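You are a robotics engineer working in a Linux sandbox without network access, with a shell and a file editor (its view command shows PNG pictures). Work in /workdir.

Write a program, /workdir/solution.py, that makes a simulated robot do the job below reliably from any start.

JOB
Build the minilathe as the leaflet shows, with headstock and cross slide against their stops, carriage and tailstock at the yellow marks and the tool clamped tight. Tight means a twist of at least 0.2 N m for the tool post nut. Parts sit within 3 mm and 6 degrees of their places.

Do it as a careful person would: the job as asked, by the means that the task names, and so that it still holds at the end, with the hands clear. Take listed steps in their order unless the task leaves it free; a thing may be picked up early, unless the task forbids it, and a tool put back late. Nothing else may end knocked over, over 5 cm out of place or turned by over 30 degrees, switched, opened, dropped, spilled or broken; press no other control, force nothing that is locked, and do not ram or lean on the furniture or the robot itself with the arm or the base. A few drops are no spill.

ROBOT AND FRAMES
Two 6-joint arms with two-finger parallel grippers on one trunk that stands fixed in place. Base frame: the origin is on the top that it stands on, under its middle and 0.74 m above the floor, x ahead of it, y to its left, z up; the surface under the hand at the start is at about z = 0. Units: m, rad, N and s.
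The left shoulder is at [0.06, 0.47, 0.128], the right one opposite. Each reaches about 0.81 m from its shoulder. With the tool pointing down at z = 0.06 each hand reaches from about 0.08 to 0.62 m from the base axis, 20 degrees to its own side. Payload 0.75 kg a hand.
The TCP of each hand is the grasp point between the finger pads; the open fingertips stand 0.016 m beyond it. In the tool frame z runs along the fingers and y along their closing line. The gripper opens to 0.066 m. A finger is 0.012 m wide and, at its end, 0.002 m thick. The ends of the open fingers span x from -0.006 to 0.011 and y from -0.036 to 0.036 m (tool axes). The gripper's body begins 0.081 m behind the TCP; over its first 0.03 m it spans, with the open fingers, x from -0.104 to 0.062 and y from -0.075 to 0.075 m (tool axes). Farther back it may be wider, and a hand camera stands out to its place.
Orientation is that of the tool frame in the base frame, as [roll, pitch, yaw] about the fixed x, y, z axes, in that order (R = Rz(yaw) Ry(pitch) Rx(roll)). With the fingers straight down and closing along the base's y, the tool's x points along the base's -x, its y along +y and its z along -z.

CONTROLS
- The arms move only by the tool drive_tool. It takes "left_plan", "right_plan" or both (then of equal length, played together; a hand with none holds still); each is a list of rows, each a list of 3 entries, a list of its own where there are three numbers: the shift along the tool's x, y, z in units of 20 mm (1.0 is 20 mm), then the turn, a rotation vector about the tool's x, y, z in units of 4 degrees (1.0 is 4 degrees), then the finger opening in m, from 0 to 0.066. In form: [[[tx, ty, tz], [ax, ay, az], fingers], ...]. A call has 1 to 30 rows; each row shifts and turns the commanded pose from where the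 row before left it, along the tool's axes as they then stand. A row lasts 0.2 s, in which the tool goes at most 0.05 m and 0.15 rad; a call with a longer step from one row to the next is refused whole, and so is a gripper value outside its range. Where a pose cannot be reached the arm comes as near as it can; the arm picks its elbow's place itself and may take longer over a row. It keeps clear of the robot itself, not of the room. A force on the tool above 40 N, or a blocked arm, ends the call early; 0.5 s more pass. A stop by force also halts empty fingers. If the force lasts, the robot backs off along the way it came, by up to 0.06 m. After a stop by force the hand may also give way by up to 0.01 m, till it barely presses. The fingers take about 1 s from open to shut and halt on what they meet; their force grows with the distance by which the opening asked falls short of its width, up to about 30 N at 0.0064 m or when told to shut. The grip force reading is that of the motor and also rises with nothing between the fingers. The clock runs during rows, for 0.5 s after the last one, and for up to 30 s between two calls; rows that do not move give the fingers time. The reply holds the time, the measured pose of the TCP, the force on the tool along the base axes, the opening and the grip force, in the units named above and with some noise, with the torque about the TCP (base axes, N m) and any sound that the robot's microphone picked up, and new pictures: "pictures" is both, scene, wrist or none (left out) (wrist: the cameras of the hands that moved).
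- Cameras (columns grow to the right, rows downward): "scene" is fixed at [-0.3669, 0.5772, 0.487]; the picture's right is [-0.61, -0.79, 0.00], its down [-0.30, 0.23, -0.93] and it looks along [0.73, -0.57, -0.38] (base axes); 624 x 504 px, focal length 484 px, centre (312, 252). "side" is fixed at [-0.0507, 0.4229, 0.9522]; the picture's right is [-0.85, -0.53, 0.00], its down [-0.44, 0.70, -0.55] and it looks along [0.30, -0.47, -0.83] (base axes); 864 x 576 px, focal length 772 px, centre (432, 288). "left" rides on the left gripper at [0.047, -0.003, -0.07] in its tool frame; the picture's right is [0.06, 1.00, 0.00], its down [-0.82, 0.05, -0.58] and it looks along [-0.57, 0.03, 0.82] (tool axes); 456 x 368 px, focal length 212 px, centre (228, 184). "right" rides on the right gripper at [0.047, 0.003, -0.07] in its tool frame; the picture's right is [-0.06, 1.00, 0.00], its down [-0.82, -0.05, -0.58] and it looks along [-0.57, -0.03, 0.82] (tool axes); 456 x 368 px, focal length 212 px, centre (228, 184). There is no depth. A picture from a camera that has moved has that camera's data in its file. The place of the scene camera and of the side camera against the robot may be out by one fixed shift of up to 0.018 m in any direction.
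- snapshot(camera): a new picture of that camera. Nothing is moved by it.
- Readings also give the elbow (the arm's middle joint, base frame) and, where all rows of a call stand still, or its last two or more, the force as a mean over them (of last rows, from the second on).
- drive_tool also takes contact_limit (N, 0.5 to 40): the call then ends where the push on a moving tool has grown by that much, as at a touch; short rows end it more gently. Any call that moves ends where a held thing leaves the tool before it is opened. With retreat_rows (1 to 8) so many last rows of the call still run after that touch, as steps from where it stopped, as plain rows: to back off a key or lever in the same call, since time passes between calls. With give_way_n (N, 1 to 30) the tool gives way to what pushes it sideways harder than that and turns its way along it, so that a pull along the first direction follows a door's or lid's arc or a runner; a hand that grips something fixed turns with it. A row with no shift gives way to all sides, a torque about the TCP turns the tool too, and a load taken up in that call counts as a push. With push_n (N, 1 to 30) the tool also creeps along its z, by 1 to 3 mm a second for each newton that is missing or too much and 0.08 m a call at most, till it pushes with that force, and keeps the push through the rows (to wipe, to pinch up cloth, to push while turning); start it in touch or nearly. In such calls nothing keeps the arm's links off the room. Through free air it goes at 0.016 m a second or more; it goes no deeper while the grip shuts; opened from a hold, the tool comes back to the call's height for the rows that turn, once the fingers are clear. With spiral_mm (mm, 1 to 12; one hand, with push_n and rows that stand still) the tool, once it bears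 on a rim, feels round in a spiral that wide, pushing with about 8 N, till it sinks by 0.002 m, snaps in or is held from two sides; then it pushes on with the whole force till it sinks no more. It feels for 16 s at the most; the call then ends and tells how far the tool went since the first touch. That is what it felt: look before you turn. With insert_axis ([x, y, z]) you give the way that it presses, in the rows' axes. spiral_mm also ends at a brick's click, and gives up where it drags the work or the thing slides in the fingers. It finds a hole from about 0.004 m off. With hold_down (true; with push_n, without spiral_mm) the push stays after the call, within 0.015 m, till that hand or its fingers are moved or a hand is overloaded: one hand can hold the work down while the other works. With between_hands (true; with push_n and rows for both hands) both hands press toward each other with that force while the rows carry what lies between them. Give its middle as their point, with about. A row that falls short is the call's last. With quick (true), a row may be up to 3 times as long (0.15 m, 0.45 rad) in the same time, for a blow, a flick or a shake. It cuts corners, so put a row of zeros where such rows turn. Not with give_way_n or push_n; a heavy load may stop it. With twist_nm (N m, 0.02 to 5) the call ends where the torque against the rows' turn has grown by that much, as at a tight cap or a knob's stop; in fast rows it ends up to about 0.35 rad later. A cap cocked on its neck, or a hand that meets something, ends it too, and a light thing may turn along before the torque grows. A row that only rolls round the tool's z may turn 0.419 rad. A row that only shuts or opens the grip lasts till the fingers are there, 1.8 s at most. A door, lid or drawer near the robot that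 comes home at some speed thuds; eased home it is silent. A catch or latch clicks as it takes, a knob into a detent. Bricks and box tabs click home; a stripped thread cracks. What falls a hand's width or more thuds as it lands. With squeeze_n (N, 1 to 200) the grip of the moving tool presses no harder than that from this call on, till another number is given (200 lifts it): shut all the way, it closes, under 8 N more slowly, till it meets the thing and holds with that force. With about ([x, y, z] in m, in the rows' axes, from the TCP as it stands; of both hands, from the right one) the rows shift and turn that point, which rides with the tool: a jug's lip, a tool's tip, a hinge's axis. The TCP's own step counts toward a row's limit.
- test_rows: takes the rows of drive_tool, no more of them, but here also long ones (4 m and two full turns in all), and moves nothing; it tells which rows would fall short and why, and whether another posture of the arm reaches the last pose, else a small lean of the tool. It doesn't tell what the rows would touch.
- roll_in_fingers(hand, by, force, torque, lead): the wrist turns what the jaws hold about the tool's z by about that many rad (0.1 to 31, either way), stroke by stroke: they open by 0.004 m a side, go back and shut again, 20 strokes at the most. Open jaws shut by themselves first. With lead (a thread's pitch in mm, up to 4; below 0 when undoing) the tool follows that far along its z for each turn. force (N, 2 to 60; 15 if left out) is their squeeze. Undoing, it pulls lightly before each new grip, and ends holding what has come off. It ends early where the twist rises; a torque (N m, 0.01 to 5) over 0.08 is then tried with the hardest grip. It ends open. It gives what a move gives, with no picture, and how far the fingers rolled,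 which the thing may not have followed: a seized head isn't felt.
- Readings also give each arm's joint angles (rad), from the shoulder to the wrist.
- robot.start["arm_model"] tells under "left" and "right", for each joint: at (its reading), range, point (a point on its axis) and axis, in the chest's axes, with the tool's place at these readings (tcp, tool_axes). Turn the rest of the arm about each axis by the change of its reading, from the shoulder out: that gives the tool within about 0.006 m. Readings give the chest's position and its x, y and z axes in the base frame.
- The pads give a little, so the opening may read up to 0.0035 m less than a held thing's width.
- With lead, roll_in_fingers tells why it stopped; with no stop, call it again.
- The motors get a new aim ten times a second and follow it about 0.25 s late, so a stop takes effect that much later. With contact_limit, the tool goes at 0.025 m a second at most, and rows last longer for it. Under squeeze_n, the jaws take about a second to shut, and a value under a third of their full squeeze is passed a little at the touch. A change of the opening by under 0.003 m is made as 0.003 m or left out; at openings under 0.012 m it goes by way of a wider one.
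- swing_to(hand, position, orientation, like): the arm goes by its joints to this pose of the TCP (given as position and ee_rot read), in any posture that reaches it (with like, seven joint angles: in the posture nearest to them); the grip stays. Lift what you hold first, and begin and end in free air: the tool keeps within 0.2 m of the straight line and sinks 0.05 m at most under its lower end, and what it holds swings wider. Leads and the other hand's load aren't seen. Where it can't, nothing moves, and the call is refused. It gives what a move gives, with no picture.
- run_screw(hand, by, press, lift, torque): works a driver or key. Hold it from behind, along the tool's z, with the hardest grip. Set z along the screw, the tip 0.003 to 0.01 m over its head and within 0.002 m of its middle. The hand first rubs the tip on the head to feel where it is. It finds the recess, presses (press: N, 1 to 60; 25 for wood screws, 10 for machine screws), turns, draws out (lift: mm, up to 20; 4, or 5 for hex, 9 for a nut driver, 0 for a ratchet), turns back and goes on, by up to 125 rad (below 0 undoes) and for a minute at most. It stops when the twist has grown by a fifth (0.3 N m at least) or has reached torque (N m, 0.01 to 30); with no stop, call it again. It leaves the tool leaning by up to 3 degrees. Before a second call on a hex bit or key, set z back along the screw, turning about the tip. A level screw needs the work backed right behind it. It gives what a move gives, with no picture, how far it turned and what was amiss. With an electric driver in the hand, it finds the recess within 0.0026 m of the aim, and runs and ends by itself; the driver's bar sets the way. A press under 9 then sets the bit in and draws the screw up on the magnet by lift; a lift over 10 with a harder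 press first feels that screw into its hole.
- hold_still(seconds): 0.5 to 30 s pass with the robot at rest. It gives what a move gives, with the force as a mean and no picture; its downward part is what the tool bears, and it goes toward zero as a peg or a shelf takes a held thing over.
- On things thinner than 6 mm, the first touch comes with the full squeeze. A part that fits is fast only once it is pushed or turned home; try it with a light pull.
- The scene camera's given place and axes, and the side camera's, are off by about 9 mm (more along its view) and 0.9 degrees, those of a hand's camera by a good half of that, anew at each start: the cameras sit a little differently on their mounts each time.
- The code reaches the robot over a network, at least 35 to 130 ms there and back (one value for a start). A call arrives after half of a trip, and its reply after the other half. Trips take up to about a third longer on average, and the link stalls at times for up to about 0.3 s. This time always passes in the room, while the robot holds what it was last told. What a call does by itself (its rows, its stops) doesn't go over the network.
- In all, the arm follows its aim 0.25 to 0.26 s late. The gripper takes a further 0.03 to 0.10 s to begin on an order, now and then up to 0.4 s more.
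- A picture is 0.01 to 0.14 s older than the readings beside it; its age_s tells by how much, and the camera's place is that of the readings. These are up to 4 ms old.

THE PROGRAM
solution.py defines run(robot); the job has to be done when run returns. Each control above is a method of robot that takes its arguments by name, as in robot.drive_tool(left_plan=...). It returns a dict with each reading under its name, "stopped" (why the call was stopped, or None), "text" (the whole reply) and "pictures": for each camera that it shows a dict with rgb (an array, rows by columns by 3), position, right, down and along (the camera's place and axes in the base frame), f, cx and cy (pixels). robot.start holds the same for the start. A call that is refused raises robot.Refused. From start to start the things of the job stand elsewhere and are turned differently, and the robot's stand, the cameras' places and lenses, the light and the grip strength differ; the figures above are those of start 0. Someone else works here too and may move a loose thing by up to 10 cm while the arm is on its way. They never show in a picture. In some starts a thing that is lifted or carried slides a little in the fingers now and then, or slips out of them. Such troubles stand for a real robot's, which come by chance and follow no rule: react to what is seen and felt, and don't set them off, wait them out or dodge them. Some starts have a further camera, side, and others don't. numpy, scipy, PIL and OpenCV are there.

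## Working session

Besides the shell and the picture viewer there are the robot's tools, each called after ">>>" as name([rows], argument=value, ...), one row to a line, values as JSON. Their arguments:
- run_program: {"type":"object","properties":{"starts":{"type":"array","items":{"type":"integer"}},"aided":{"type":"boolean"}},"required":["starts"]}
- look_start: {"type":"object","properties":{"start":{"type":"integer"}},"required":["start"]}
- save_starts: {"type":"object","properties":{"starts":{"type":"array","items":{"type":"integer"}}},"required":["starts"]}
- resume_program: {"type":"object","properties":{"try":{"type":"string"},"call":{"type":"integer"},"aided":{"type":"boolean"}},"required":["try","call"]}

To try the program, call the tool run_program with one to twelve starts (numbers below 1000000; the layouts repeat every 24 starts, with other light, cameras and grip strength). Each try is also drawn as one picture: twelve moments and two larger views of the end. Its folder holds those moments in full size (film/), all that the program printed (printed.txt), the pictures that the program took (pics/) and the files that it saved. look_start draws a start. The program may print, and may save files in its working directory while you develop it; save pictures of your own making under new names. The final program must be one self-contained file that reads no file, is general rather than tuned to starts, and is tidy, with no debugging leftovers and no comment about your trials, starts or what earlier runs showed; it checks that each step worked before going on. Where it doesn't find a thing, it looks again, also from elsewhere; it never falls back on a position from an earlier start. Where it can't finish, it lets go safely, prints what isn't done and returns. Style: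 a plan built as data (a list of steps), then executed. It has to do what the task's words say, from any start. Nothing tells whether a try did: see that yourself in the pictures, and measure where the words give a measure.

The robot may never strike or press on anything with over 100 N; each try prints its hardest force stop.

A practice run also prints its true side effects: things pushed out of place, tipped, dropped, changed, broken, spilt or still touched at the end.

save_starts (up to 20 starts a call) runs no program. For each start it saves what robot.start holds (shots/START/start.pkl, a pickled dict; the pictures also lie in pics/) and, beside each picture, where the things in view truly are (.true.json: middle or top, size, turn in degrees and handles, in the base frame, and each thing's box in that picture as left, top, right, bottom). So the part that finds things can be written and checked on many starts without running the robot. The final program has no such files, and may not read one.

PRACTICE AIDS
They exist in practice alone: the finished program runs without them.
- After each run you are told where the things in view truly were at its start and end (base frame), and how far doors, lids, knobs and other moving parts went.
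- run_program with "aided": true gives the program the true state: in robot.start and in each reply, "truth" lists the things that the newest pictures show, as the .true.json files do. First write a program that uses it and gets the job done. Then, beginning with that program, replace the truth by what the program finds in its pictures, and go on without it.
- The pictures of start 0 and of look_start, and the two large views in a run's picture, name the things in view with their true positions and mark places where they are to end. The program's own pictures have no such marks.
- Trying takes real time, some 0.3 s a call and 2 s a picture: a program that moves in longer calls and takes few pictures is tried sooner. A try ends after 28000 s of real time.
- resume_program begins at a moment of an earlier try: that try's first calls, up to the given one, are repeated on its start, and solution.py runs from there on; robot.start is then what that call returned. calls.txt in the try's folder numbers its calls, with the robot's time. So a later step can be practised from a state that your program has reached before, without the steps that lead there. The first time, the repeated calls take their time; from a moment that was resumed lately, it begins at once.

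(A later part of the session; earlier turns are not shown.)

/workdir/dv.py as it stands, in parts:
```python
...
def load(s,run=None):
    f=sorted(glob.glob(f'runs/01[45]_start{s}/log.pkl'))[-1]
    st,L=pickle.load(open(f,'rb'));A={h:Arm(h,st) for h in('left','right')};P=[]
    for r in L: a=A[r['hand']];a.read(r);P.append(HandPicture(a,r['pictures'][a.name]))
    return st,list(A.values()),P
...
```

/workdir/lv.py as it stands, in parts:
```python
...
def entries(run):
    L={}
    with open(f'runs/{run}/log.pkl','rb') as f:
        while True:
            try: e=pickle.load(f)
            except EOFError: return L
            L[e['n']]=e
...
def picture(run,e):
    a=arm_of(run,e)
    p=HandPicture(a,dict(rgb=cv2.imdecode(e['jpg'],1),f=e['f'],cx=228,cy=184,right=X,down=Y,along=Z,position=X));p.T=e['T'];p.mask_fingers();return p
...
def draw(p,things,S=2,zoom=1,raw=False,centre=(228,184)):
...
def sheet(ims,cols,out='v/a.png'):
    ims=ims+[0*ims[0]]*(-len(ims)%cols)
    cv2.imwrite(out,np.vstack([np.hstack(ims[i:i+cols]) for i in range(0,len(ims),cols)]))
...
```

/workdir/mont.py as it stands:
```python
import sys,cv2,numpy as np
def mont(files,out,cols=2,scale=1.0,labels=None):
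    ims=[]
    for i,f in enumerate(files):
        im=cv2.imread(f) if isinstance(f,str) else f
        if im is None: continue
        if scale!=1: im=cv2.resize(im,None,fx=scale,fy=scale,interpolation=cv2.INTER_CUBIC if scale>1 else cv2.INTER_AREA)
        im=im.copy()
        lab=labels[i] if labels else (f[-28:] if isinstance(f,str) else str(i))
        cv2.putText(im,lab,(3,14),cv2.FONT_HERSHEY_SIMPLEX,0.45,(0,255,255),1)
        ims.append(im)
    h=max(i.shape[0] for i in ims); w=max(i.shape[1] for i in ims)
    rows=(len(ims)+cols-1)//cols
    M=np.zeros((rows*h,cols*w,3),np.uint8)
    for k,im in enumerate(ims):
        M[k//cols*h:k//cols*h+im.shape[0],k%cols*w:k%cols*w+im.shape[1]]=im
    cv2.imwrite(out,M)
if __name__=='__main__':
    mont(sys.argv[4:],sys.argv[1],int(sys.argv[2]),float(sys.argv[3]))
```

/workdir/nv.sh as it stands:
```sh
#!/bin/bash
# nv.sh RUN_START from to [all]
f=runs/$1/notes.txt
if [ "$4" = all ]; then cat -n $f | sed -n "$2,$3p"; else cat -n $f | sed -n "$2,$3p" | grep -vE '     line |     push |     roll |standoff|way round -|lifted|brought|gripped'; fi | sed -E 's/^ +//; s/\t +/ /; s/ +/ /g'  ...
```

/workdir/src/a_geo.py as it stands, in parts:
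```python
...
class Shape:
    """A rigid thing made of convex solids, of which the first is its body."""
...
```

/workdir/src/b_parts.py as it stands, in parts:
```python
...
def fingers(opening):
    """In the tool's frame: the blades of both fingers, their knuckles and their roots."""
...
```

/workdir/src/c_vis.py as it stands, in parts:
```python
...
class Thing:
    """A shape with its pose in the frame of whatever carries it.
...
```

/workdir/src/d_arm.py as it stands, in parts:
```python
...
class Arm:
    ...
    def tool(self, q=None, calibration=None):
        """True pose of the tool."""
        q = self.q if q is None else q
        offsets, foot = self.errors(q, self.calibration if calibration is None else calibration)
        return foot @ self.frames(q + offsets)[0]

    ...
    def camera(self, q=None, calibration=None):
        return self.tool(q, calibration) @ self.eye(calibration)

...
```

```bash
cd /workdir; W=230 ./nv.sh 031_start62 1 75 all; tail -n 5 runs/031_start62/notes.txt | cut -c1-200
```

```text
1 130 c34 p28 missing ['headstock', 'chuck', 'motor', 'carriage', 'slide', 'post', 'tool', 'ring', 'nut', 'tailstock', 'centre', 'stop', 'wheel']
2 130 c34 p28 rough [[('carriage', 1628, 0.56)], [('headstock', 3075, 0.69), ('motor', 1114, 0.46), ('tailstock', 2168, 0.49)], [('post', 880, 0.72)], [('motor', 2039, 0.82), ('headstock', 869, 0.69), ('tailstock', 873, 0.5)], [('
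3 189 c39 p31 way round post 3 -70.3
4 189 c39 p31 close post [429.99 12.7 18.14] 3 [('post', 1632, 0.59), ('post', 1636, 0.59)]
5 204 c41 p32 followed bed [ 0.38 372. ] 0.79/379 [ 9.53 -2.33 -0. 0. -0. 1.5 ]
6 210 c42 p34 way round slide 3 -inf
7 210 c42 p34 close slide [189.69 70.66 30.03] 3 [('slide', 3663, 0.76)]
8 228 c45 p35 followed guard [ 0.3 124.4] 0.91/121 [ 1.46 3.18 -0.56 0.22 0.6 -1.19]
9 238 c47 p37 way round motor 3 -32.2
10 238 c47 p37 close motor [519.78 174.67 24.44] 3 [('motor', 5382, 0.72), ('headstock', 1679, 0.46), ('tailstock', 3233, 0.46)]
11 249 c49 p38 followed bed [ 0.41 275.1 ] 0.86/271 [-11.03 -0.39 0. -0. 0. -1.97]
12 256 c50 p39 followed gear [ 0.42 103.5 ] 0.82/112 [-1.15 0.86 2.62 -6.85 -0.2 4.92]
13 256 c50 p40 way round chuck 3 -113.5
14 256 c50 p40 close chuck [340.68 185.26 39.5 ] 3 [('chuck', 528, 0.72)]
15 276 c54 p43 way round headstock 3 -6.7
16 315 c56 p45 way round headstock 5 -3.1
17 318 c58 p47 way round headstock 7 -1.8
18 318 c58 p47 close tailstock [ 424.09 -572.7 44.65] 7 [('tailstock', 1112, 0.47), ('headstock', 977, 0.35), ('motor', 526, 0.33), ('headstock', 1317, 0.35), ('motor', 881, 0.4), ('tailstock', 1050, 0.29)]
19 336 c61 p50 way round stop 3 -47.4
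20 336 c61 p50 close stop [ 237.04 -554.89 43.59] 3 [('stop', 698, 0.38), ('stop', 930, 0.38)]
21 360 c65 p53 way round centre 3 -inf
22 360 c65 p53 close wheel [ 339.23 -503.48 38.32] 3 [('wheel', -322, 0.34), ('centre', 173, 0.4)]
23 375 c67 p54 followed bed [ 0.28 224.6 ] 0.78/238 [ 7.29 -13.11 -0. -0. 0. -0.07]
24 381 c68 p56 way round ring 3 -inf
25 381 c68 p56 close centre [ 252.67 -474.81 40.27] 3 [('centre', 80, 0.51), ('ring', 377, 0.42)]
26 390 c69 p56 followed bed [ 0.22 167. ] 0.76/139 [-11.81 -6.1 -0. -0. 0. -1.99]
27 408 c73 p59 way round carriage 3 -19.1
28 408 c73 p59 close carriage [ 285.69 -345.03 32.29] 3 [('carriage', 847, 0.27), ('carriage', 1593, 0.34)]
29 437 c76 p62 way round headstock 3 -6.6
30 468 c78 p64 way round headstock 5 -5.5
31 488 c81 p66 way round headstock 7 -3.6
32 488 c81 p66 close headstock [ 507.93 -341.61 27.63] 7 [('headstock', 1060, 0.39), ('motor', 242, 0.2), ('tailstock', 789, 0.34), ('headstock', 1584, 0.34), ('motor', 421, 0.27), ('tailstock', 1208, 0.32)]
33 507 c85 p69 way round nut 3 -10.0
34 507 c85 p69 close nut [ 98.17 -171.42 13.09] 3 [('nut', 189, 0.39), ('nut', 213, 0.0)]
35 535 c90 p72 way round tool 3 0.0
36 554 c92 p74 way round tool 5 0.0
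37 558 c93 p74 followed bed [ 0.26 108.8 ] 0.71/90 [-4.42 0.64 0. 0. -0. 1.26]
38 563 c94 p76 way round tool 7 0.0
39 563 c94 p76 close tool [451.72 -92.15 29.3 ] 7 [('tool', -297, 0.35)]
40 592 c99 p79 way round ring 3 -inf
41 592 c99 p79 close ring [235.25 -31. 9.46] 3 [('ring', 125, 0.37), ('ring', 306, 0.0)]
42 631 c105 p83 followed bed [ 0.18 41.4 ] 0.92/44 [15.03 10.31 0. -0. 0. -0.08]
43 775 c133 p107 rough [[('carriage', 2212, 0.7)], [('headstock', 2747, 0.71), ('tailstock', 1956, 0.48)], [('tailstock', 1816, 0.68), ('headstock', 1064, 0.45)], [('nut', 212, 0.75)], [('ring', 505, 0.79)], [('stop', 236, 0.62)],
44 806 c136 p108 followed bed [ 0.39 201.2 ] 0.80/202 [ 9.11 8.77 0. -0. 0. -0.85]
45 813 c137 p110 way round headstock 3 -1.7
46 846 c140 p112 way round headstock 5 -4.8
47 855 c142 p114 way round headstock 7 -10.9
48 855 c142 p114 close tailstock [ 437.09 -581.59 44.56] 7 [('tailstock', 845, 0.31), ('headstock', 1338, 0.37), ('tailstock', 1109, 0.3), ('headstock', 1056, 0.34)]
49 872 c145 p117 way round stop 3 -48.8
50 872 c145 p117 close stop [ 237.38 -556.33 47.89] 3 [('stop', 674, 0.39), ('stop', 801, 0.39)]
51 895 c149 p120 way round ring 3 -inf
52 895 c149 p120 close centre [ 345.56 -500.61 36.32] 3 [('centre', 63, 0.44), ('ring', 166, 0.43)]
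53 908 c151 p121 followed bed [ 0.4 234.6] 0.79/242 [ -3.07 -16.42 -0. -0. 0. -0.16]
54 914 c152 p123 way round wheel 3 -inf
55 914 c152 p123 close wheel [ 254.88 -473.04 45.12] 3 [('wheel', -300, 0.3), ('wheel', 274, 0.5)]
56 945 c157 p126 way round carriage 3 -16.3
57 945 c157 p126 close carriage [ 284.73 -346.52 30.34] 3 [('carriage', 1711, 0.42), ('carriage', 1940, 0.4)]
58 972 c160 p129 way round carriage 3 -7.3
59 1005 c163 p130 followed bed [ 0.32 248.8 ] 0.73/244 [-7.67 9.14 0. 0. -0. 0.6 ]
60 1005 c163 p131 way round carriage 5 1.6
61 1019 c166 p133 way round carriage 7 -10.1
62 1019 c166 p133 close headstock [ 510.33 -342.8 28.05] 7 [('headstock', 1255, 0.3), ('tailstock', 989, 0.26), ('carriage', 1468, 0.27)]
63 1040 c170 p136 way round nut 3 19.5
64 1040 c170 p136 close nut [ 97.45 -171.87 11.26] 3 [('nut', 303, 0.0), ('nut', 322, 0.41)]
65 1069 c175 p138 followed bed [ 0.28 301. ] 0.79/299 [ 7.08 6.64 0. -0. 0. -2.3 ]
66 1069 c175 p139 way round tool 3 0.0
67 1090 c178 p140 followed bed [ 0.3 253.8] 0.82/244 [10.85 -2.26 -0. 0. -0. 0.19]
68 1090 c178 p141 way round tool 5 0.0
69 1104 c180 p142 followed bed [ 0.12 101. ] 0.75/121 [ 6.86 -1.15 -0. 0. -0. 5.47]
70 1104 c180 p143 way round tool 7 0.0
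71 1104 c180 p143 close tool [452.08 -92.16 28. ] 7 [('tool', -264, 0.33)]
72 1140 c185 p145 followed bed [ 0.19 121. ] 0.90/157 [-8.86 6.42 0. -0. 0. -4.57]
73 1140 c185 p146 way round ring 3 -inf
74 1140 c185 p146 close ring [236.17 -31.41 6.97] 3 [('ring', 256, 0.0), ('ring', 325, 0.0)]
75 1140 c185 p146 MISSED [('left tray', np.float64(24.0)), ('right tray', np.float64(142.0)), ('back tray', np.float64(201.0)), ('motor', np.float64(62.0)), ('slide', np.float64(54.0)), ('post', np.float64(45.0))]
<run_path>.OutOfTime: alarm
  3136 c545 p429 LEFT ['headstock', 'gear', 'chuck', 'motor', 'guard', 'carriage', 'slide', 'post', 'tool', 'ring', 'nut', 'tailstock', 'centre', 'stop', 'wheel', 'wheel']
  3136 c545 p429 
  3136 c545 p429 TRUTH headstock:[336.4 172.  -48. ] y19 t90 gear:[-221.9  -35.   -48.7] chuck:[-232.2    7.   -46.7] motor:[-174.8  187.   -99.7] y-117 t0 guard:[-220.    78.     2.6] carriage:[235. 
  3136 c545 p429 cpu 747 rss 302 real 4200
```

```bash
cd /workdir; cat src/f_find.py
```

```text
from src.e_calib import *  # dev


# ---------------------------------------------------------------- finding shapes by their colours

LOOK_LOW, LOOK_STEP, LOOK_LEVELS = np.array([-3.2, -4, -4.4]), 0.16, (29, 56, 52)
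OUTSIDE = len(MATERIALS)
PATTERNED = MATERIAL["unknown"], MATERIAL["paper"], MATERIAL["label"]
LEAST_EVIDENCE, FAIR_SUPPORT, CLEAR_SUPPORT, TELLTALE = 60, 0.55, 0.72, 9
LOOK_ALIKE = ("headstock", "tailstock", "motor")
RANDOM = np.random.default_rng(0)


def look_table():
    """Log likelihood of each kind of pixel under each material, and lastly under the best of the parts' materials."""
    looks = np.moveaxis(np.indices(LOOK_LEVELS), 0, -1).reshape(-1, 3) * LOOK_STEP + LOOK_LOW
    rows = [np.add.outer(np.log([1 - busy, busy]),
                         -np.log(spread).sum() - 3 * np.log1p((((looks - mean) / spread) ** 2).sum(1) / 3)).ravel()
            for _, mean, spread, busy in MATERIALS.values()]
    return np.maximum(np.array(rows + [np.max(rows[MATERIAL["metal"]:], 0)], np.float32), -4)


LOOKS = look_table()


def pixel_kinds(picture):
    """For each pixel, its column in LOOKS."""
    light = np.log(cv2.GaussianBlur(picture.rgb / picture.arm.white, (0, 0), 0.65) + 0.04)
    red, green, blue = cv2.split(light)
    grey = (red + green + blue) / 3
    looks = (grey, np.arcsinh(10 * (red - green)), np.arcsinh(10 * (blue - green)))
    levels = [np.rint((look - low) / LOOK_STEP).astype(np.int32) for look, low in zip(looks, LOOK_LOW)]
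    soft = cv2.GaussianBlur(light, (0, 0), 0.5)
    slope = np.sqrt((cv2.Sobel(soft, -1, 1, 0) ** 2 + cv2.Sobel(soft, -1, 0, 1) ** 2).mean(2)) / 8
    smooth = slope < 0.016 + 0.004 * np.exp(-grey)
    _, areas, stats, _ = cv2.connectedComponentsWithStats(smooth.astype(np.uint8), connectivity=4)
    large = (stats[:, 4] > (55 * picture.f / picture.T[2, 3]) ** 2)[areas] & smooth
    busy = cv2.dilate(large.astype(np.uint8), np.ones((3, 3))) == 0
    return np.ravel_multi_index([busy, *levels], (2, *LOOK_LEVELS), mode="clip").astype(np.int32)


def even_points(count):
    """Points in the unit square of which any first few are evenly spread."""
    return (0.5 + np.outer(np.arange(count), (0.7548776662, 0.5698402910))) % 1


def sphere_points(count):
    height, angle = 1 - (2 * np.arange(count) + 1) / count, np.arange(count) * 2.399963
    return np.c_[np.sqrt(1 - height ** 2)[:, None] * np.c_[np.cos(angle), np.sin(angle)], height]


VIEWS = sphere_points(120)


@cache
def templates(shape, count=256):
    """For each of VIEWS: points spread over what is seen of a shape and round it, their materials, and their area."""
    rim, distance = np.clip(0.3 * shape.radius, 5, 16), 300 + 3 * shape.radius
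    points, materials, areas = [], [], []
    for view in VIEWS:
        axes = np.linalg.svd(view[None])[2][1:]
        flat = (shape.corners - shape.centre) @ axes.T
        low, size = 1.1 * flat.min(0) - rim, 1.1 * np.ptp(flat, axis=0) + 2 * rim
        places = low + size * even_points(2 * count)
        eye, rays = shape.centre + distance * view, unit(places @ axes - distance * view)
        reach, _, material = shape.cast(eye, rays)
        hit = np.isfinite(reach)
        if not hit.any():
            reach[0], hit[0] = distance, True
        apart, nearest = cKDTree(places[hit]).query(places)
        used = np.flatnonzero(hit | ((apart > 0.4 * rim) & (apart < 1.2 * rim)))
        chosen = np.resize(used, count)
        points.append(eye + rays[chosen] * reach[hit][nearest[chosen], None])
        materials.append(np.where(hit, material, OUTSIDE)[chosen])
        areas.append(size.prod() * len(used) / len(places))
    return np.array(points, np.float32), np.array(materials), np.array(areas)


@dataclass(eq=False)
class Find:
    thing: Thing
    evidence: float
    support: float

    def __lt__(self, other):
        return self.evidence < other.evidence


class Search:
    """Looks in pictures for what the known things leave unexplained."""

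    def __init__(self, pictures, known):
        self.pictures, self.known = pictures, []
        self.kinds = np.array([pixel_kinds(p) for p in pictures])
        self.explained = LOOKS[[MATERIAL["table"], MATERIAL["unknown"]]].max(0)[self.kinds]
        self.depth = np.array([p.usable * np.float32(1e4) for p in pictures])
        self.cameras = np.array([p.T for p in pictures])
        self.lenses = np.array([np.r_[np.c_[p.f * np.eye(2), p.centre + 0.5], [Z]] @ inv(p.T)[:3] for p in pictures])
        for thing in known:
            self.explain(thing)

    def explain(self, thing):
        self.known.append(thing)
        for n, picture in enumerate(self.pictures):
            pixels, depth = picture.project(apply(thing.T, thing.shape.corners))
            limit = self.kinds.shape[:0:-1]
            (left, top), (right, bottom) = np.clip([pixels.min(0) - 7, pixels.max(0) + 8], 0, limit).astype(int) // 2 * 2
            if right == left or bottom == top or depth.max() < 0:
                continue
            window = np.s_[n, top:bottom, left:right]
            grid = np.dstack(np.meshgrid(np.arange(left, right, 2), np.arange(top, bottom, 2))) + 0.5
            rays, T = picture.rays(grid.reshape(-1, 2)), inv(thing.T)
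            reach, _, material = thing.shape.cast(apply(T, picture.T[:3, 3]), rays @ T[:3, :3].T)
            depth, material = (a.reshape(grid.shape[:2]).repeat(2, 0).repeat(2, 1) for a in (reach * (rays @ picture.T[:3, 2]), material))
            front = depth < self.depth[window]
            shaded = cv2.dilate(front.astype(np.uint8), np.ones((15, 15))) > 0
            table = LOOKS[MATERIAL["table"]][self.kinds[window][shaded] % np.prod(LOOK_LEVELS)]
            self.explained[window][shaded] = np.maximum(self.explained[window][shaded], table - 0.5)
            self.depth[window][front], self.explained[window][front] = depth[front], -3
            for m in np.unique(material[front]):
                near = cv2.dilate((front & (material == m)).astype(np.uint8), np.ones((5, 5))) > 0
                likelihood = 9 if m in PATTERNED else LOOKS[m][self.kinds[window][near]] + 1
                self.explained[window][near] = np.maximum(self.explained[window][near], likelihood)

    def gains(self, view, image, materials):
        """By how much materials at points, given as homogeneous pixels, would explain a picture better; and if it shows them."""
        height, width = self.kinds.shape[1:]
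        depth = np.maximum(image[..., 2], 1)
        at = (np.clip(image[..., 1] / depth, 0, height - 1).astype(np.int32) * width
              + np.clip(image[..., 0] / depth, 0, width - 1).astype(np.int32))
        shown = (depth < self.depth[view].take(at) + 8) & (depth > 20)
        gain = LOOKS.take(materials * LOOKS.shape[1] + self.kinds[view].take(at)) - self.explained[view].take(at)
        return np.clip(gain, -2.5, 2.5) * shown, shown

    def views_of(self, spot, count):
        """The numbers of the pictures that show a spot best."""
        around = np.c_[spot + 25 * VIEWS[::10], np.ones(12)]
        worth = [self.gains(n, around @ lens.T, 0)[1].mean() ** 2 / max(lens[2] @ np.r_[spot, 1], 1) for n, lens in enumerate(self.lenses)]
        return [n for n in np.argsort(worth)[::-1][:count] if worth[n] > 0]

    def score(self, shape, poses, views, count=64):
        """How much better a shape at each of the poses would explain the pictures, in pixels."""
        points, materials, areas = templates(shape)
        total, centres = np.zeros(len(poses)), apply(poses, shape.centre)
        for view in views:
            toward = ((self.cameras[view, :3, 3] - centres)[:, None] @ poses[:, :3, :3])[:, 0]
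            side = (toward @ VIEWS.T).argmax(1)
            lens = (self.lenses[view] @ poses).astype(np.float32)
            material = materials[side, :count]
            gain = self.gains(view, points[side, :count] @ transposed(lens[..., :3]) + lens[:, None, :, 3], material)[0]
            gain = np.where(material == OUTSIDE, -0.6 * np.maximum(gain, 0), gain)
            total += gain.mean(1) * areas[side] * (self.pictures[view].f / norm(toward)) ** 2
        return total

    def climb(self, shape, poses, views, spread, kept=8, rounds=12, brood=20):
        """Improves the best few different poses by trial and error. Returns them, best first, and their scores."""
        def rate(trials, count):
            lowest = (trials[:, 2, :3] @ shape.corners[::3].T).min(1) + trials[:, 2, 3]
            score = self.score(shape, trials, views, count)
            return score - np.abs(score) * (np.maximum(-2 - lowest, 0) + np.maximum(lowest - 26, 0)) / 20

        poses = distinct(shape, poses[np.argsort(-rate(poses, 32))[:40 * kept]], kept) @ pose(shape.centre)
        weights = np.log(brood / 4 + 0.5) - np.log(np.arange(1, brood // 4 + 1))
        for size in np.geomspace(1, 0.15, rounds):
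            steps = RANDOM.normal(size=(len(poses), brood // 2, 6)) * spread * size
            steps = np.concatenate([steps, -steps], 1)
            scores = rate(nudge(poses[:, None], steps).reshape(-1, 4, 4) @ pose(-shape.centre), 64).reshape(-1, brood)
            best = np.take_along_axis(steps, np.argsort(-scores)[:, :len(weights), None], 1)
            poses = nudge(poses, weights @ best / weights.sum())
        poses = poses @ pose(-shape.centre)
        scores = rate(poses, 256)
        return poses[np.argsort(-scores)], np.sort(scores)[::-1]

    def spots(self, low, high, count):
        """The places between two corners where the pictures agree that something unexplained lies."""
        grid = np.stack(np.meshgrid(np.arange(low[0], high[0], 5), np.arange(low[1], high[1], 5), (7, 19, 33), [1]), -1)[..., 0, :]
        total, seen = np.sum([self.gains(n, (grid @ lens.T).astype(np.float32), OUTSIDE) for n, lens in enumerate(self.lenses)], 0)
        heat = cv2.GaussianBlur((total - 2.5) / (seen + 1), (0, 0), 1.2)
        top = heat.max(2)
        rows, columns = np.nonzero((top == cv2.dilate(top, np.ones((9, 9)))) & (top > -1.6))
        best = np.argsort(-top[rows, columns])[:count]
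        rows, columns = rows[best], columns[best]
        return grid[rows, columns, heat[rows, columns].argmax(1), :3].astype(float)

    def polish(self, name, T, views, widths=(2, 1.2, 0.8), spread=six(5, 10)):
        """A thing fitted to its edges from a rough pose, with the evidence for it."""
        shape = SHAPES[name]
        thing = Thing(name, shape, T)
        near = [t for t in self.known if t.shape.distance(apply(inv(t.T), [thing.middle])) < shape.radius + 60]
        found = fit(thing, [self.pictures[n] for n in views], near, widths, np.diag(spread))
        length, borne = np.sum([(e.length, e.length * e.support()) for e in found] + [(5, 0)], 0)
        evidence = self.score(shape, thing.T[None], views, 256)[0] / 10 + 3 * (borne - 0.45 * length)
        doubt = 0.04 * np.clip(np.abs(clearance(near, apply(thing.T, shape.corners)).min()) - 2, 0, 10) + 0.03 * (thing.T[2, 2] < 0.8)
        return Find(thing, evidence - abs(evidence) * doubt, borne / length)


def distinct(shape, poses, count, apart=0.35):
    """The first few poses that differ from one another."""
    probes = apply(poses, shape.centre + shape.radius * np.array([Z, -Z] if shape.round else [X, Y, Z, -X, -Y, -Z]))
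    chosen, free = [], np.ones(len(poses), bool)
    while free.any() and len(chosen) < count:
        chosen.append(free.argmax())
        free &= norm(probes - probes[chosen[-1]]).mean(1) > apart * shape.radius
    return poses[chosen]


def level_poses(xs, ys, yaws):
    return np.array([shift(x, y) for x, y in product(xs, ys)])[:, None] @ turn(Z, yaws)


def find_room(search):
    """Places the room by where the table's colour gives way to the walls', ahead and to the right."""
    def wall(points):
        points = np.insert(points, [2, 2], (0, 1), -1)
        gains = sum(search.gains(n, points @ lens.T, MATERIAL["wall"])[0] for n, lens in enumerate(search.lenses))
        return np.cumsum(gains.sum(1)).argmin()

    out, along = np.arange(500, 850, 2.0), np.linspace(200, 560, 60)
    grid = np.stack(np.meshgrid(out, along, indexing="ij"), -1)
    return Thing("room", ROOM, shift(out[wall(grid * (1, -1))], -out[wall(grid[..., ::-1] * (1, -1))]))


def find_fixture(search, name, xs, ys, yaw):
    """Finds something large that stands level, within ranges of place and turn."""
    shape, views = SHAPES[name], range(len(search.pictures))
    poses = level_poses(np.arange(*xs, 20), np.arange(*ys, 20), np.arange(-yaw, yaw + 1, min(yaw, 12))).reshape(-1, 4, 4)
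    best = search.climb(shape, poses, views, six((10, 10, 0), (0, 0, min(yaw / 3, 5))), kept=3)[0][0]
    trials = [best @ twin for twin in (shift(), turn(Z, 180) if yaw == 180 else shift(0, 25), shift(0, -25))]
    return max(search.polish(name, T, views, (8, 5, 3, 1.5), six((20, 20, 0.01), (0.01, 0.01, 3))) for T in trials)


SIDE_UP = [turn(X, degrees) for degrees in (0, 90, 180, 270)] + [turn(Y, 90), turn(Y, -90)]
BOX_TURNS = np.array([turn(Z, degrees) @ up for up in SIDE_UP for degrees in (0, 90, 180, 270)])


def resting_poses(shape, spot, ground, count=600):
    """Poses in which a part might lie at a spot: upright, on any other side, or propped up."""
    sides = BOX_TURNS[RANDOM.integers(24, size=count) % RANDOM.choice((4, 24), count)]
    lean = RANDOM.normal(size=(count, 3)) * RANDOM.choice((0, 16 * DEG), (count, 1))
    poses = pose(R=rot(lean)) @ turn(Z, RANDOM.uniform(0, 90, count)) @ sides @ pose(-shape.centre)
    lowest = apply(poses, shape.corners[::3])[..., 2].min(1)
    aside = RANDOM.normal(size=(count, 2)) * shape.radius / 2.5 * RANDOM.random((count, 1))
    return moved(poses, np.c_[spot[:2] + aside, ground + RANDOM.uniform(-1, 8, count) - lowest])


def improve(search, name, body, views, rounds=4):
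    """The likeliest pose of a part whose body fills about the same room as at a given pose, whichever way round."""
    shape, best = SHAPES[name], Find(None, -np.inf, 0)
    for attempt in range(rounds):
        twins = body @ BOX_TURNS @ pose(-shape.body)
        trials = list(distinct(shape, twins[np.argsort(-search.score(shape, twins, views, 128))], 8))
        if attempt:
            shaken = stepped(body, RANDOM.normal(size=(10, 6)) * six(5, 0 if shape.round else 18)) @ pose(-shape.body)
            trials = trials[:4] + list(shaken)
        finds = sorted(search.polish(name, T, views[:4], (4, 2, 1.2)) for T in trials)
        before, best = best, max(best, *(search.polish(name, find.thing.T, views) for find in finds[-3:]))
        body = best.thing.T @ pose(shape.body)
        if best.support > CLEAR_SUPPORT or (attempt and best.evidence < 1.03 * before.evidence):
            break
    return best


def identify(search, spot, names):
    """The parts that might lie at a spot, each in its likeliest pose."""
    views = search.views_of(spot, 8)
    ground = min(200 - cast(search.known, np.r_[spot[:2], 200], -Z[None])[0][0], 12)
    poses = {name: resting_poses(SHAPES[name], spot, ground) for name in names}
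    scores = {name: search.score(SHAPES[name], poses[name][:300], views[:5], 32).max() for name in names}
    best = Find(None, -np.inf, 0)
    for attempt in range(3):
        for name in sorted(names, key=scores.get, reverse=True)[:3]:
            shape = SHAPES[name]
            trials = resting_poses(shape, spot, ground, 1500) if attempt else poses[name]
            if scores[name] >= min(0.5 * max(scores.values()), *sorted(scores.values())[-1:]):
                climbed = search.climb(shape, trials, views, six(2 + shape.radius / 8, 12))[0]
                best = max(best, *(search.polish(name, T, views, (3, 1.6, 0.9)) for T in distinct(shape, climbed, 2)))
        if best.support > CLEAR_SUPPORT or best.evidence < LEAST_EVIDENCE:
            break
    finds = rivals(search, best.thing, names, views) if best.evidence > 0 else []
    return [find for find in finds if find.evidence > LEAST_EVIDENCE]


def rivals(search, thing, names, views):
    """The best pose of a roughly placed thing, and of each named part that looks like it."""
    finds = [improve(search, thing.name, thing.T @ pose(thing.shape.body), views)]
    for name in sorted(set(names) & set(LOOK_ALIKE) - {thing.name}) if thing.name in LOOK_ALIKE else ():
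        best = max(finds).thing
        finds.append(improve(search, name, best.T @ pose(best.shape.body), views, 1 if max(finds).support > CLEAR_SUPPORT else 3))
    return finds


@cache
def twins(shape):
    """The turns about a shape's body that change few of its edges, each with the marks that it would remove and add."""
    found = []
    for twin in pose(shape.body) @ BOX_TURNS @ pose(-shape.body):
        turned = apply(twin, shape.marks)
        removed, added = (cKDTree(b).query(a)[0] > 1 for a, b in ((shape.marks, turned), (turned, shape.marks)))
        if 0.01 < added.mean() < 0.42:
            found.append((twin, removed, added))
    return found


def other_way_round(thing, pictures, others):
    """The likeliest other way round for a thing, and by how many telltale edge marks the pictures favour it."""
    def borne(T, telltale):
        trial = Thing(thing.name, thing.shape, T)
        found = [Edges(picture, trial, [t for t in others if picture.may_show(t)] + [trial], 3, 2) for picture in pictures]
        return sum((e.match(e.now()[1], 0.7)[1] / 0.8 - 0.45 * e.trust)[telltale[e.index]].sum() for e in found)

    ways = [(thing.T @ twin, borne(thing.T @ twin, added) - borne(thing.T, removed)) for twin, removed, added in twins(thing.shape)]
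    return max(ways, key=lambda way: way[1], default=(thing.T, -np.inf))


def share_out(places, names):
    """Given the finds at each of several places, gives each named part the place that makes most sense in all."""
    table = [[max((f for f in finds if f.thing.name == name), default=Find(None, 0, 0)) for finds in places] for name in names]
    rows, columns = linear_sum_assignment([[find.evidence for find in row] for row in table], maximize=True)
    return [table[row][column] for row, column in zip(rows, columns) if table[row][column].thing]


def find_parts(search, names, spots):
    """Goes through the spots till each named part has been seen clearly. Returns the finds at each place."""
    places, wanted = [], set(names)
    for spot in spots:
        if wanted and clearance([max(finds).thing for finds in places], spot[None], False) > 14:
            finds = identify(search, spot, sorted(wanted | (set(names) & set(LOOK_ALIKE) if wanted & set(LOOK_ALIKE) else set())))
            if finds:
                places.append(finds)
                search.explain(max(finds).thing)
                seen = [find.thing.name for find in share_out(places, names) if find.support > FAIR_SUPPORT]
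                wanted = {name for name in names if seen.count(name) < names.count(name)}
    return places
```

```bash
cd /workdir; cat src/e_calib.py; cat t55.py; cat lv.py; ls runs/031_start62 | head -30
```

```text
from src.b_parts import *  # dev
from src.c_vis import *  # dev
from src.d_arm import *  # dev


# ---------------------------------------------------------------- calibration

class HandPicture(Picture):
    """A picture of a hand's camera, with the arm's readings at that moment."""

    def __init__(self, arm, data):
        super().__init__(data)
        self.arm, self.q, self.width = arm, arm.q, arm.width
        self.T = arm.camera()

    @cached_property
    def sway(self):
        """How the camera shifts and turns along its own axes with each of the arm's errors."""
        steps = np.diag(CALIBRATION_SPREAD * 1e-3)
        changes = inv(self.arm.camera(self.q)) @ self.arm.camera(self.q, self.arm.calibration + steps)
        return gap(np.eye(4), changes).T / np.diag(steps)

    def mask_fingers(self, margin=3):
        camera, self.T = self.T, self.arm.eye()
        self.usable[3:-3, 3:-3] = 1
        for solid in fingers(self.width):
            hull = cv2.convexHull(np.clip(self.project(solid.corners)[0], -3000, 3000).astype(np.int32))
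            cv2.fillConvexPoly(self.usable, hull, 0)
            cv2.polylines(self.usable, [hull], True, 0, 2 * margin + 1)
        self.T = camera


def find_mount(arm, pictures):
    """Places a camera on its hand by the outline of the fingers, which stays dark in all its pictures."""
    view = copy(pictures[-1])
    view.rgb = np.percentile([p.rgb for p in pictures], 75, axis=0).astype(np.uint8)
    hand = Thing("hand", Shape(*fingers(view.width)), arm.tool(view.q))
    for width in (10, 10, 7, 5, 3, 2, 1, 1):
        view.T = arm.camera(view.q)
        edges = Edges(view, hand, [hand], 3 * width)
        _, offsets, slopes = edges.now()
        away, weight = edges.match(offsets, width)
        J, weight = -slopes @ hand.T[:3, :3], weight * edges.step.any(1)
        arm.mount = moved(arm.mount, np.linalg.solve(J.T * weight @ J + 0.1 * np.eye(3), J.T @ (weight * away)))


def table_colour(pictures):
    """The commonest tint in the pictures, which is the table's."""
    pixels = np.concatenate([p.rgb[p.usable > 0][::7] for p in pictures]) + 1.0
    tints = np.log(pixels[:, ::2] / pixels[:, 1:2])
    tint = np.median(tints, 0)
    for _ in range(5):
        near = norm(tints - tint) < 0.06
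        tint = tints[near].mean(0)
    return np.median(pixels[near], 0).astype(np.float32)


def feature_matches(pictures):
    """Pairs of picture numbers and pairs of camera rays that seem to show the same spot."""
    sift, matcher = cv2.SIFT_create(600, contrastThreshold=0.015), cv2.BFMatcher()
    features = []
    for picture in pictures:
        grey = np.sqrt(picture.rgb.mean(2) / 255)
        keys, looks = sift.detectAndCompute((255 * grey).astype(np.uint8), picture.usable)
        if len(keys) > 1:
            flat = (np.array([key.pt for key in keys]) - 0.25 - picture.centre) / picture.f
            features.append((pictures.index(picture), unit(np.c_[flat, np.ones(len(keys))]), np.sqrt(looks)))
    pairs, rays = [], []
    for (i, rays_i, looks_i), (j, rays_j, looks_j) in combinations(features, 2):
        for best, second in matcher.knnMatch(looks_i, looks_j, 2):
            if best.distance < 0.78 * second.distance:
                pairs.append((i, j))
                rays.append((rays_i[best.queryIdx], rays_j[best.trainIdx]))
    return np.array(pairs), np.array(rays)


def calibrate(arms, pictures):
    """Finds the arms' errors that make the rays of matching features meet. Returns their covariance."""
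    for arm in arms:
        own = [p for p in pictures if p.arm is arm]
        find_mount(arm, own)
        for picture in own:
            picture.mask_fingers()
        arm.white = table_colour(own)
    pairs, rays = feature_matches(pictures)
    spread = np.tile(np.r_[CALIBRATION_SPREAD[:-6], np.zeros(6)], len(arms))

    def meet(scaled):
        """By what angle the rays miss each other, how far along them they come nearest, and where."""
        calibrations = dict(zip(arms, np.split(scaled * spread, len(arms), -1)))
        cameras = np.stack([p.arm.camera(p.q, calibrations[p.arm]) for p in pictures], -3)[..., pairs, :, :]
        a, b = np.moveaxis(np.einsum("...ij,...j", cameras[..., :3, :3], rays), -2, 0)
        start = cameras[..., 0, :3, 3]
        base = cameras[..., 1, :3, 3] - start
        normal, off_a, off_b = np.cross(a, b), np.cross(base, a), np.cross(base, b)
        miss = (normal * base).sum(-1) / np.hypot(norm(off_a), norm(off_b))
        ranges = np.stack([(off * normal).sum(-1) for off in (off_b, off_a)], -1) / ((normal ** 2).sum(-1)[..., None] + 1e-9)
        return miss, ranges, start + a * ranges[..., :1]

    scaled = np.zeros(len(spread))
    miss, ranges, spots = meet(scaled)
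    keep = (np.abs(miss) < 7 * DEG) & (ranges > 130).all(1) & (ranges < 1200).all(1) & (spots[:, 2] > -120)
    pairs, rays = pairs[keep], rays[keep]
    for width in np.geomspace(2, 0.08, 10) * DEG:
        miss = meet(scaled + np.r_[[0 * spread], 1e-3 * np.eye(len(spread))])[0]
        J, miss = (miss[1:] - miss[0]).T / 1e-3, miss[0]
        step = 0 * scaled
        for _ in range(4):
            weight = 0.3 / width ** 2 / (1 + ((miss + J @ step) / (2 * width)) ** 2) ** 2
            H = J.T * weight @ J
            step = -np.linalg.solve(H + np.eye(len(spread)), J.T @ (weight * miss) + scaled)
        scaled = scaled + step
    for arm, calibration in zip(arms, np.split(scaled * spread, len(arms))):
        arm.calibration = calibration
    for picture in pictures:
        picture.T = picture.arm.camera(picture.q)
    return np.linalg.inv(H / 9 + np.eye(len(spread))) * np.outer(spread, spread)
# compare explored worlds with the truth
import sys,glob,json,re
from lv import *
NAMES={'lathe bed':'bed','headstock':'headstock','motor unit':'motor','carriage':'carriage','cross slide':'slide','tool post':'post','clamp ring':'ring','tailstock':'tailstock','end stop':'stop','turning tool':'tool','tail centre':'centre','gear guard':'guard','spindle gear':'gear','lathe chuck':'chuck','handwheel':'wheel'}
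def truth(s):
    T={}
    for f in glob.glob(f'/workdir/shots/{s%24}/pics/*.true.json'):
        for t in json.load(open(f))['things']:
            if t['name'] in NAMES: T[t['name'],round(t['centre'][1],2)]=(NAMES[t['name']],np.array(t['centre'])*1000,t['yaw'],t['tilt'])
    return list(T.values())
def first_ck(run): return min(glob.glob(f'runs/{run}/ck*.pkl'),key=lambda f:int(re.search(r'ck(\d+)',f)[1]))
def load_ck(f):
    class U(pickle.Unpickler):
        def persistent_load(self,k): return SHAPES[k] if k in SHAPES else globals()[k.replace('class ','')]
    return U(open(f,'rb')).load()
if __name__=='__main__':
  for d in sorted(glob.glob(f'runs/{sys.argv[1]}_*'),key=lambda s:int(s.split('start')[1])):
    run=d[5:]; s=int(run.split('start')[1]); W=load_ck(first_ck(run))['world']; msg=f'{s}:'
    for n,c,yaw,tilt in truth(s):
        t=min((t for t in W.things if t.name==n),key=lambda t:norm(t.middle-c),default=None)
        if t is None: msg+=f' {n}:NONE'; continue
        tl=np.degrees(np.arccos(np.clip(t.T[2,2],-1,1))); yw=(np.degrees(np.arctan2(t.T[1,0],t.T[0,0]))-yaw+180)%360-180; dd=norm(t.middle-c)
        rnd=n in('chuck','gear','wheel','centre','ring','tool','guard')
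        if dd>11 or (abs(tl-tilt)>4 and not rnd) or (not rnd and abs(t.T[2,0])<0.8 and abs(yw)>6 and not(n=='stop' and abs(yw)>174)): msg+=f' {n}(d{dd:.0f} y{yw:.0f} t{tl:.0f}/{tilt})'
    if not any(t.name=='nut' for t in W.things): msg+=' nut:NONE'
    print(msg)
# log viewer: lv.py RUN n n n ... [-S scale] [-c cols] [-z zoom] [-raw]
import sys,pickle
from src.j_rig import *
from mont import mont
np.set_printoptions(precision=2,suppress=True,linewidth=170)
def entries(run):
    L={}
    with open(f'runs/{run}/log.pkl','rb') as f:
        while True:
            try: e=pickle.load(f)
            except EOFError: return L
            L[e['n']]=e
def arm_of(run,e):
    a=Arm(e['arm'],pickle.load(open(f'runs/{run}/start.pkl','rb')));a.calibration,a.mount,a.q,a.width=e['calibration'],e['mount'],e['q'],e['width'];a.white=e['white'][e['arm']];return a
def picture(run,e):
    a=arm_of(run,e)
    p=HandPicture(a,dict(rgb=cv2.imdecode(e['jpg'],1),f=e['f'],cx=228,cy=184,right=X,down=Y,along=Z,position=X));p.T=e['T'];p.mask_fingers();return p
def things(e):
    return [Thing(n,SHAPES[n],T) for n,T,c,s in e['things'] if n in SHAPES]
def draw(p,things,S=2,zoom=1,raw=False,centre=(228,184)):
    im=cv2.resize((255*(p.rgb[...,::-1]/255)**0.65).astype(np.uint8),None,fx=S,fy=S,interpolation=cv2.INTER_CUBIC)
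    vis=[t for t in things if p.may_show(t)]
    for t in ([] if raw else vis):
        if t.name=='leaflet': continue
        e=Edges(p,t,vis,3,spacing=2)
        if not len(e): continue
        d,w=e.match(e.now()[1],0.7)
        for u,ww in zip(e.pixels,w/e.trust): cv2.circle(im,tuple(np.rint((u+0.5)*S-0.5).astype(int).tolist()),int(S>2.5),(0,255,0) if ww>0.35 else (255,0,255),-1)
    h,w=(np.array(im.shape[:2])/zoom/2).astype(int);cx,cy=(np.array(centre)*S).astype(int);cx=int(np.clip(cx,w,im.shape[1]-w));cy=int(np.clip(cy,h,im.shape[0]-h))
    return im[cy-h:cy+h,cx-w:cx+w][::-1,::-1].copy()
def sheet(ims,cols,out='v/a.png'):
    ims=ims+[0*ims[0]]*(-len(ims)%cols)
    cv2.imwrite(out,np.vstack([np.hstack(ims[i:i+cols]) for i in range(0,len(ims),cols)]))
if __name__=='__main__':
    a=sys.argv[2:];opt=lambda k,d:(float(a.pop(a.index(k)+1)),a.remove(k))[0] if k in a else d
    S,cols,zoom=opt('-S',1.5),int(opt('-c',2)),opt('-z',1);cy=opt('-y',184)
    run=sys.argv[1];L=entries(run);ims=[]
    for n in a:
        e=L[int(n.rstrip('r'))-1];im=draw(picture(run,e),things(e),S,zoom,n.endswith('r'),(228,cy));cv2.putText(im,f"{n} {e['tag']}",(4,14),0,.45,(0,255,255));ims.append(im)
    sheet(ims,cols)
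calls.txt
ck235.pkl
ck276.pkl
ck319.pkl
ck405.pkl
ck451.pkl
ck493.pkl
ck538.pkl
film
film.png
log.pkl
notes.txt
pics
printed.txt
solution.py
start.pkl
```

```bash
cd /workdir; OMP_NUM_THREADS=1 python3 - <<'E'
import pickle,numpy as np,glob
np.set_printoptions(precision=2,suppress=True,linewidth=220)
def log(r):
    f=open(f'runs/{r}/log.pkl','rb');out=[]
    while True:
        try: out.append(pickle.load(f))
        except EOFError: return out
D=np.pi/180
sc=np.r_[np.full(6,D),1,1,1,D,D,D,1,1,1,D,D,np.full(9,D)]
for r in sorted(glob.glob('runs/031*')):
    L=log(r[5:])
    for arm in('right','left'):
        es=[e for e in L[28:] if e['arm']==arm]
        for e in (es[0],es[-1]) if es else ():
            print(r[-2:],arm,e['n'],(e['calibration']/sc)[:20],round(e['f'],1))
E
```

```text
52 right 31 [ 0.26  0.1   0.03 -1.45  0.46 -4.31 -0.46 -0.18  0.4   0.4  -0.49 -0.1   0.21  0.53 -0.04 -0.15 -0.11  0.07 -0.05 -0.02] 211.7
52 right 94 [ 0.23  0.04  0.18 -1.41  0.32 -4.37 -0.4  -0.24  0.82  0.41 -0.52 -0.1   0.51  0.23  0.97 -0.19 -0.13  0.07 -0.01  0.04] 211.7
52 left 28 [ 0.02  0.36 -0.42 -1.18  0.4  -0.5   0.39  0.1   0.03  0.05  0.53 -0.02  1.44 -0.2  -0.53 -0.25  0.03 -0.02 -0.08  0.12] 211.7
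52 left 82 [ 0.09  0.27 -0.53 -1.17  0.38 -0.5   0.61  0.02 -0.5   0.02  0.52 -0.01  1.02 -0.53 -1.08 -0.21  0.05  0.02 -0.06  0.04] 211.7
53 right 43 [ 0.17  0.19 -0.38 -1.86  1.2   3.24 -0.51  0.06  0.21  0.05 -0.15  0.07  0.21  0.12 -0.05  0.03  0.06  0.09 -0.03 -0.01] 211.7
53 right 109 [ 0.14  0.25 -0.44 -1.8   1.13  3.2  -0.35  0.08 -0.11  0.07 -0.14  0.07  0.38 -0.19  0.4  -0.07 -0.03  0.11  0.02 -0.04] 211.7
53 left 28 [ 0.03  0.23 -0.05 -1.62 -0.75  2.52  0.04  0.4   0.44 -0.3   0.07  0.03  0.22 -0.41 -1.84 -0.22  0.04 -0.09  0.05 -0.05] 211.7
53 left 85 [ 0.04  0.33 -0.54 -1.6  -0.78  2.48  0.14  0.34  0.08 -0.33  0.07  0.03 -0.05 -0.72 -1.34 -0.23  0.02  0.05 -0.09 -0.11] 211.7
55 right 34 [-1.95 -0.29 -0.25  5.87  1.27 -1.06 -0.42  0.21  0.08  0.36 -0.3  -0.05  4.86 -2.17 -1.57  0.41  0.7  -0.12 -0.02  0.07] 211.7
55 right 81 [-1.96 -0.28 -0.5   5.92  1.24 -1.12 -0.33  0.23  0.52  0.39 -0.32 -0.05  4.79 -3.12 -1.19  0.29  0.61 -0.06 -0.13  0.04] 211.7
55 left 28 [-1.4  -0.25 -0.18  3.09 -2.23  1.28 -0.52 -0.2  -0.31  0.01 -0.02  0.06 -1.59  2.01 -2.65 -0.04  0.18 -0.07  0.07  0.03] 211.7
55 left 33 [-1.42 -0.11 -0.17  3.15 -2.27  1.26 -0.44 -0.21 -0.46  0.02 -0.03  0.06 -2.01  2.14 -2.47 -0.1   0.2  -0.09  0.11  0.03] 211.7
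58 right 47 [ 0.15 -0.04  0.36 -1.52  2.13  0.34 -0.64 -0.1   0.03  0.56 -0.66  0.02  2.71 -0.1   0.28 -0.02 -0.01  0.03 -0.04 -0.01] 211.7
58 right 121 [ 0.06 -0.02  0.17 -1.48  2.08  0.31 -0.51  0.02 -0.18  0.6  -0.64  0.02  3.18  0.29  1.05 -0.11 -0.    0.1  -0.03 -0.08] 211.7
58 left 28 [-1.96 -0.82 -0.2   3.6  -0.57 -2.12 -2.46 -0.   -2.89  0.81 -1.44 -0.03 -0.3  -4.49  4.22  0.61  0.57 -0.01  0.16  0.05] 211.7
58 left 105 [-1.72 -0.62 -0.24  3.44 -0.56 -2.01 -3.05 -0.06 -5.49  0.74 -1.15 -0.03 -1.36 -4.63  2.92  0.52  0.36 -0.04  0.36  0.28] 211.7
59 right 37 [-1.58 -0.64 -0.15  2.99  2.89  0.03 -0.17  0.35  0.43 -0.25 -0.2  -0.03  4.23 -0.44  0.01  0.19  0.82  0.02 -0.02 -0.  ] 211.7
59 right 69 [-1.56 -0.64 -0.18  2.99  2.87  0.04 -0.09  0.32  0.04 -0.29 -0.21 -0.03  4.23 -0.61 -0.14  0.16  0.77  0.04  0.04 -0.06] 211.7
59 left 28 [-1.05 -0.2  -0.09  1.69 -1.03  2.02 -0.05  0.03  0.44  0.46 -0.08  0.05 -0.92  0.19 -1.44 -0.02  0.23 -0.03  0.    0.04] 211.7
59 left 36 [-1.03 -0.2  -0.19  1.69 -1.08  2.02  0.24 -0.03 -0.41  0.44 -0.07  0.06 -0.9  -0.05 -1.45 -0.01  0.3   0.02  0.07  0.12] 211.7
61 right 37 [-0.54 -0.26  0.43  0.82 -0.05  0.55 -0.27  1.05 -0.17 -0.4   0.1  -0.08  1.04 -0.71  0.22  0.44  0.33 -0.02  0.13 -0.11] 211.7
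61 right 97 [-0.57 -0.47  0.16  0.93 -0.19  0.47  0.12  0.91 -0.59 -0.4   0.07 -0.06  2.13 -0.88  0.98  0.2   0.42  0.1   0.14 -0.17] 211.7
61 left 28 [ 0.57 -0.51 -0.3  -2.57 -0.    1.22 -0.43 -0.43 -0.02 -0.01 -0.45  0.07  0.49  0.87 -2.71  0.06  0.42 -0.08 -0.02  0.02] 211.7
61 left 36 [ 0.51 -0.38 -0.52 -2.53 -0.08  1.2  -0.33 -0.38 -0.21  0.02 -0.43  0.07  0.74  1.1  -1.87 -0.04  0.46 -0.01  0.    0.09] 211.7
62 right 40 [ 0.47  0.67  0.3  -0.12 -2.76 -0.24 -1.97 -3.45  0.38  1.34 -1.31  0.2  -0.3  -2.14 -8.64 -0.85  0.53  0.15  0.04  0.09] 211.7
62 right 428 [  0.55  -0.08   0.12  -0.22  -2.59  -0.51  -3.86  -5.33   4.12   0.82  -1.17   0.26   0.51  -1.87 -11.05  -0.77   0.5    0.25  -0.01  -0.78] 211.7
62 left 28 [ 0.76  0.43  0.1  -2.   -0.41  2.19 -0.01 -0.47 -0.4   0.16 -0.01  0.11  1.94 -0.29 -2.77 -1.34 -0.83  0.1   0.01  0.03] 211.7
62 left 416 [ 0.77  0.35  0.58 -1.87 -0.64  2.13  0.27 -0.32 -1.38  0.3   0.04  0.05  2.15 -0.99 -0.43 -0.63 -0.39 -0.02 -0.34 -0.01] 211.7
63 right 34 [ 0.62  0.27  0.   -1.24  0.37  0.26 -0.4   0.42 -0.32 -0.03 -0.43 -0.03 -0.7   0.68 -0.34  0.01 -0.07  0.03  0.04  0.01] 211.7
63 right 79 [ 0.53  0.4   0.07 -1.2   0.25  0.22 -0.47  0.39  0.28 -0.   -0.44 -0.03 -1.17  0.58  0.74  0.03 -0.3   0.03  0.04 -0.07] 211.7
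63 left 28 [ 0.5   0.16  0.05 -0.86  1.82  1.07 -0.12  0.1   0.2   0.03 -0.04  0.02  0.65 -0.51 -0.78 -0.11 -0.22 -0.02 -0.01  0.01] 211.7
63 left 33 [ 0.51  0.1   0.01 -0.83  1.78  1.06 -0.15  0.03  0.41  0.01 -0.03  0.02  0.37 -0.47 -0.37 -0.11 -0.18  0.01 -0.01 -0.05] 211.7
```

```bash
cd /workdir; OMP_NUM_THREADS=1 python3 - <<'E'
from lv import *
import glob
for r in sorted(glob.glob('runs/03[01]*')):
    L=entries(r[5:])
    out=r[-2:]
    for arm in('right','left'):
        es=[e for n,e in L.items() if n>=28 and e['arm']==arm]
        if es: out+=f"  {arm} {es[0]['mount'][:3,3]} cal {es[-1]['calibration'][6:9]}"
    print(out)
ims=[]
for run,arm in(('031_start62','right'),('031_start58','left'),('031_start62','left'),('031_start58','right')):
    L=entries(run); es=[e for n,e in L.items() if n<28 and e['arm']==arm]; last=[e for n,e in L.items() if e['arm']==arm][-1]
    e=dict(es[-1],mount=last['mount'],calibration=0*last['calibration']); p=picture(run,e)
    p.rgb=np.percentile([cv2.imdecode(x['jpg'],1) for x in es],75,axis=0).astype(np.uint8); p.usable[3:-3,3:-3]=1
    p.T=p.arm.camera(p.q)
    ims.append(draw(p,[Thing("hand",Shape(*fingers(p.width)),p.arm.tool(p.q))],1.5))
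sheet(ims,2)
E
```

```text
26  right [ 50.82   5.36 -75.81] cal [-0.09  0.04 -0.26]  left [ 50.07  -5.6  -71.78] cal [ 0.19 -0.48 -0.69]
28  right [ 47.45   4.67 -64.65] cal [ 0.22 -0.06 -0.09]  left [ 40.34  -3.35 -71.49] cal [-0.23  0.02  0.37]
30  right [ 42.53   1.29 -70.25] cal [-0.5   0.35 -0.25]  left [ 52.63  -2.3  -74.28] cal [ 0.58  0.18 -1.29]
32  right [ 45.48   4.41 -77.81] cal [0.22 0.41 0.16]  left [ 46.13  -0.05 -65.65] cal [-0.23  0.14  0.21]
33  right [ 53.61   3.24 -72.91] cal [0.08 0.1  0.18]  left [ 43.37  -0.27 -65.8 ] cal [-0.14  0.31  0.11]
36  right [ 47.17   3.11 -66.09] cal [0.12 0.39 0.28]  left [ 38.59   0.77 -65.97] cal [-0.16 -0.25 -0.06]
37  right [ 41.18   1.32 -64.89] cal [-0.42  0.33  0.59]  left [ 55.81  -1.27 -78.32] cal [ 0.47 -0.02 -0.07]
40  right [ 50.86   2.76 -81.31] cal [-0.81 -0.02  0.2 ]  left [ 41.74  -5.66 -60.8 ] cal [-0.59 -0.09 -0.23]
42  right [ 44.32   4.11 -63.53] cal [-0.25 -0.16 -0.36]  left [ 49.9   -1.77 -77.69] cal [-0.1  -0.36  0.4 ]
43  right [ 44.74  -0.93 -69.67] cal [-0.24  0.39 -0.27]  left [ 49.19  -2.44 -66.82] cal [ 0.34 -0.59 -0.72]
44  right [ 47.65   3.62 -64.54] cal [-0.04 -0.34  0.57]  left [ 51.84 -10.04 -66.22] cal [ 1.95 -2.29 -6.21]
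45  right [ 45.19  -3.19 -69.81] cal [-0.2  -0.06  0.03]  left [ 42.72  -5.21 -67.47] cal [-0.07 -0.08  0.3 ]
52  right [ 42.76  -2.67 -67.51] cal [-0.4  -0.24  0.82]  left [ 55.44  -4.35 -78.43] cal [ 0.61  0.02 -0.5 ]
53  right [ 49.     0.46 -74.13] cal [-0.35  0.08 -0.11]  left [ 44.23   2.79 -72.54] cal [0.14 0.34 0.08]
55  right [ 47.08   6.62 -62.73] cal [-0.33  0.23  0.52]  left [ 49.18  -1.25 -67.57] cal [-0.44 -0.21 -0.46]
58  right [ 42.02  -0.8  -73.91] cal [-0.51  0.02 -0.18]  left [ 39.95  -1.87 -43.63] cal [-3.05 -0.06 -5.49]
59  right [ 58.05   7.22 -73.56] cal [-0.09  0.32  0.04]  left [ 52.56  -8.18 -79.86] cal [ 0.24 -0.03 -0.41]
61  right [ 50.4    0.71 -71.05] cal [ 0.12  0.91 -0.59]  left [ 53.92  -0.16 -74.21] cal [-0.33 -0.38 -0.21]
62  right [ 51.06   1.81 -91.22] cal [-3.86 -5.33  4.12]  left [ 46.14  -5.62 -68.  ] cal [ 0.27 -0.32 -1.38]
63  right [ 38.34   2.77 -66.81] cal [-0.47  0.39  0.28]  left [ 43.43   0.86 -64.14] cal [-0.15  0.03  0.41]
```

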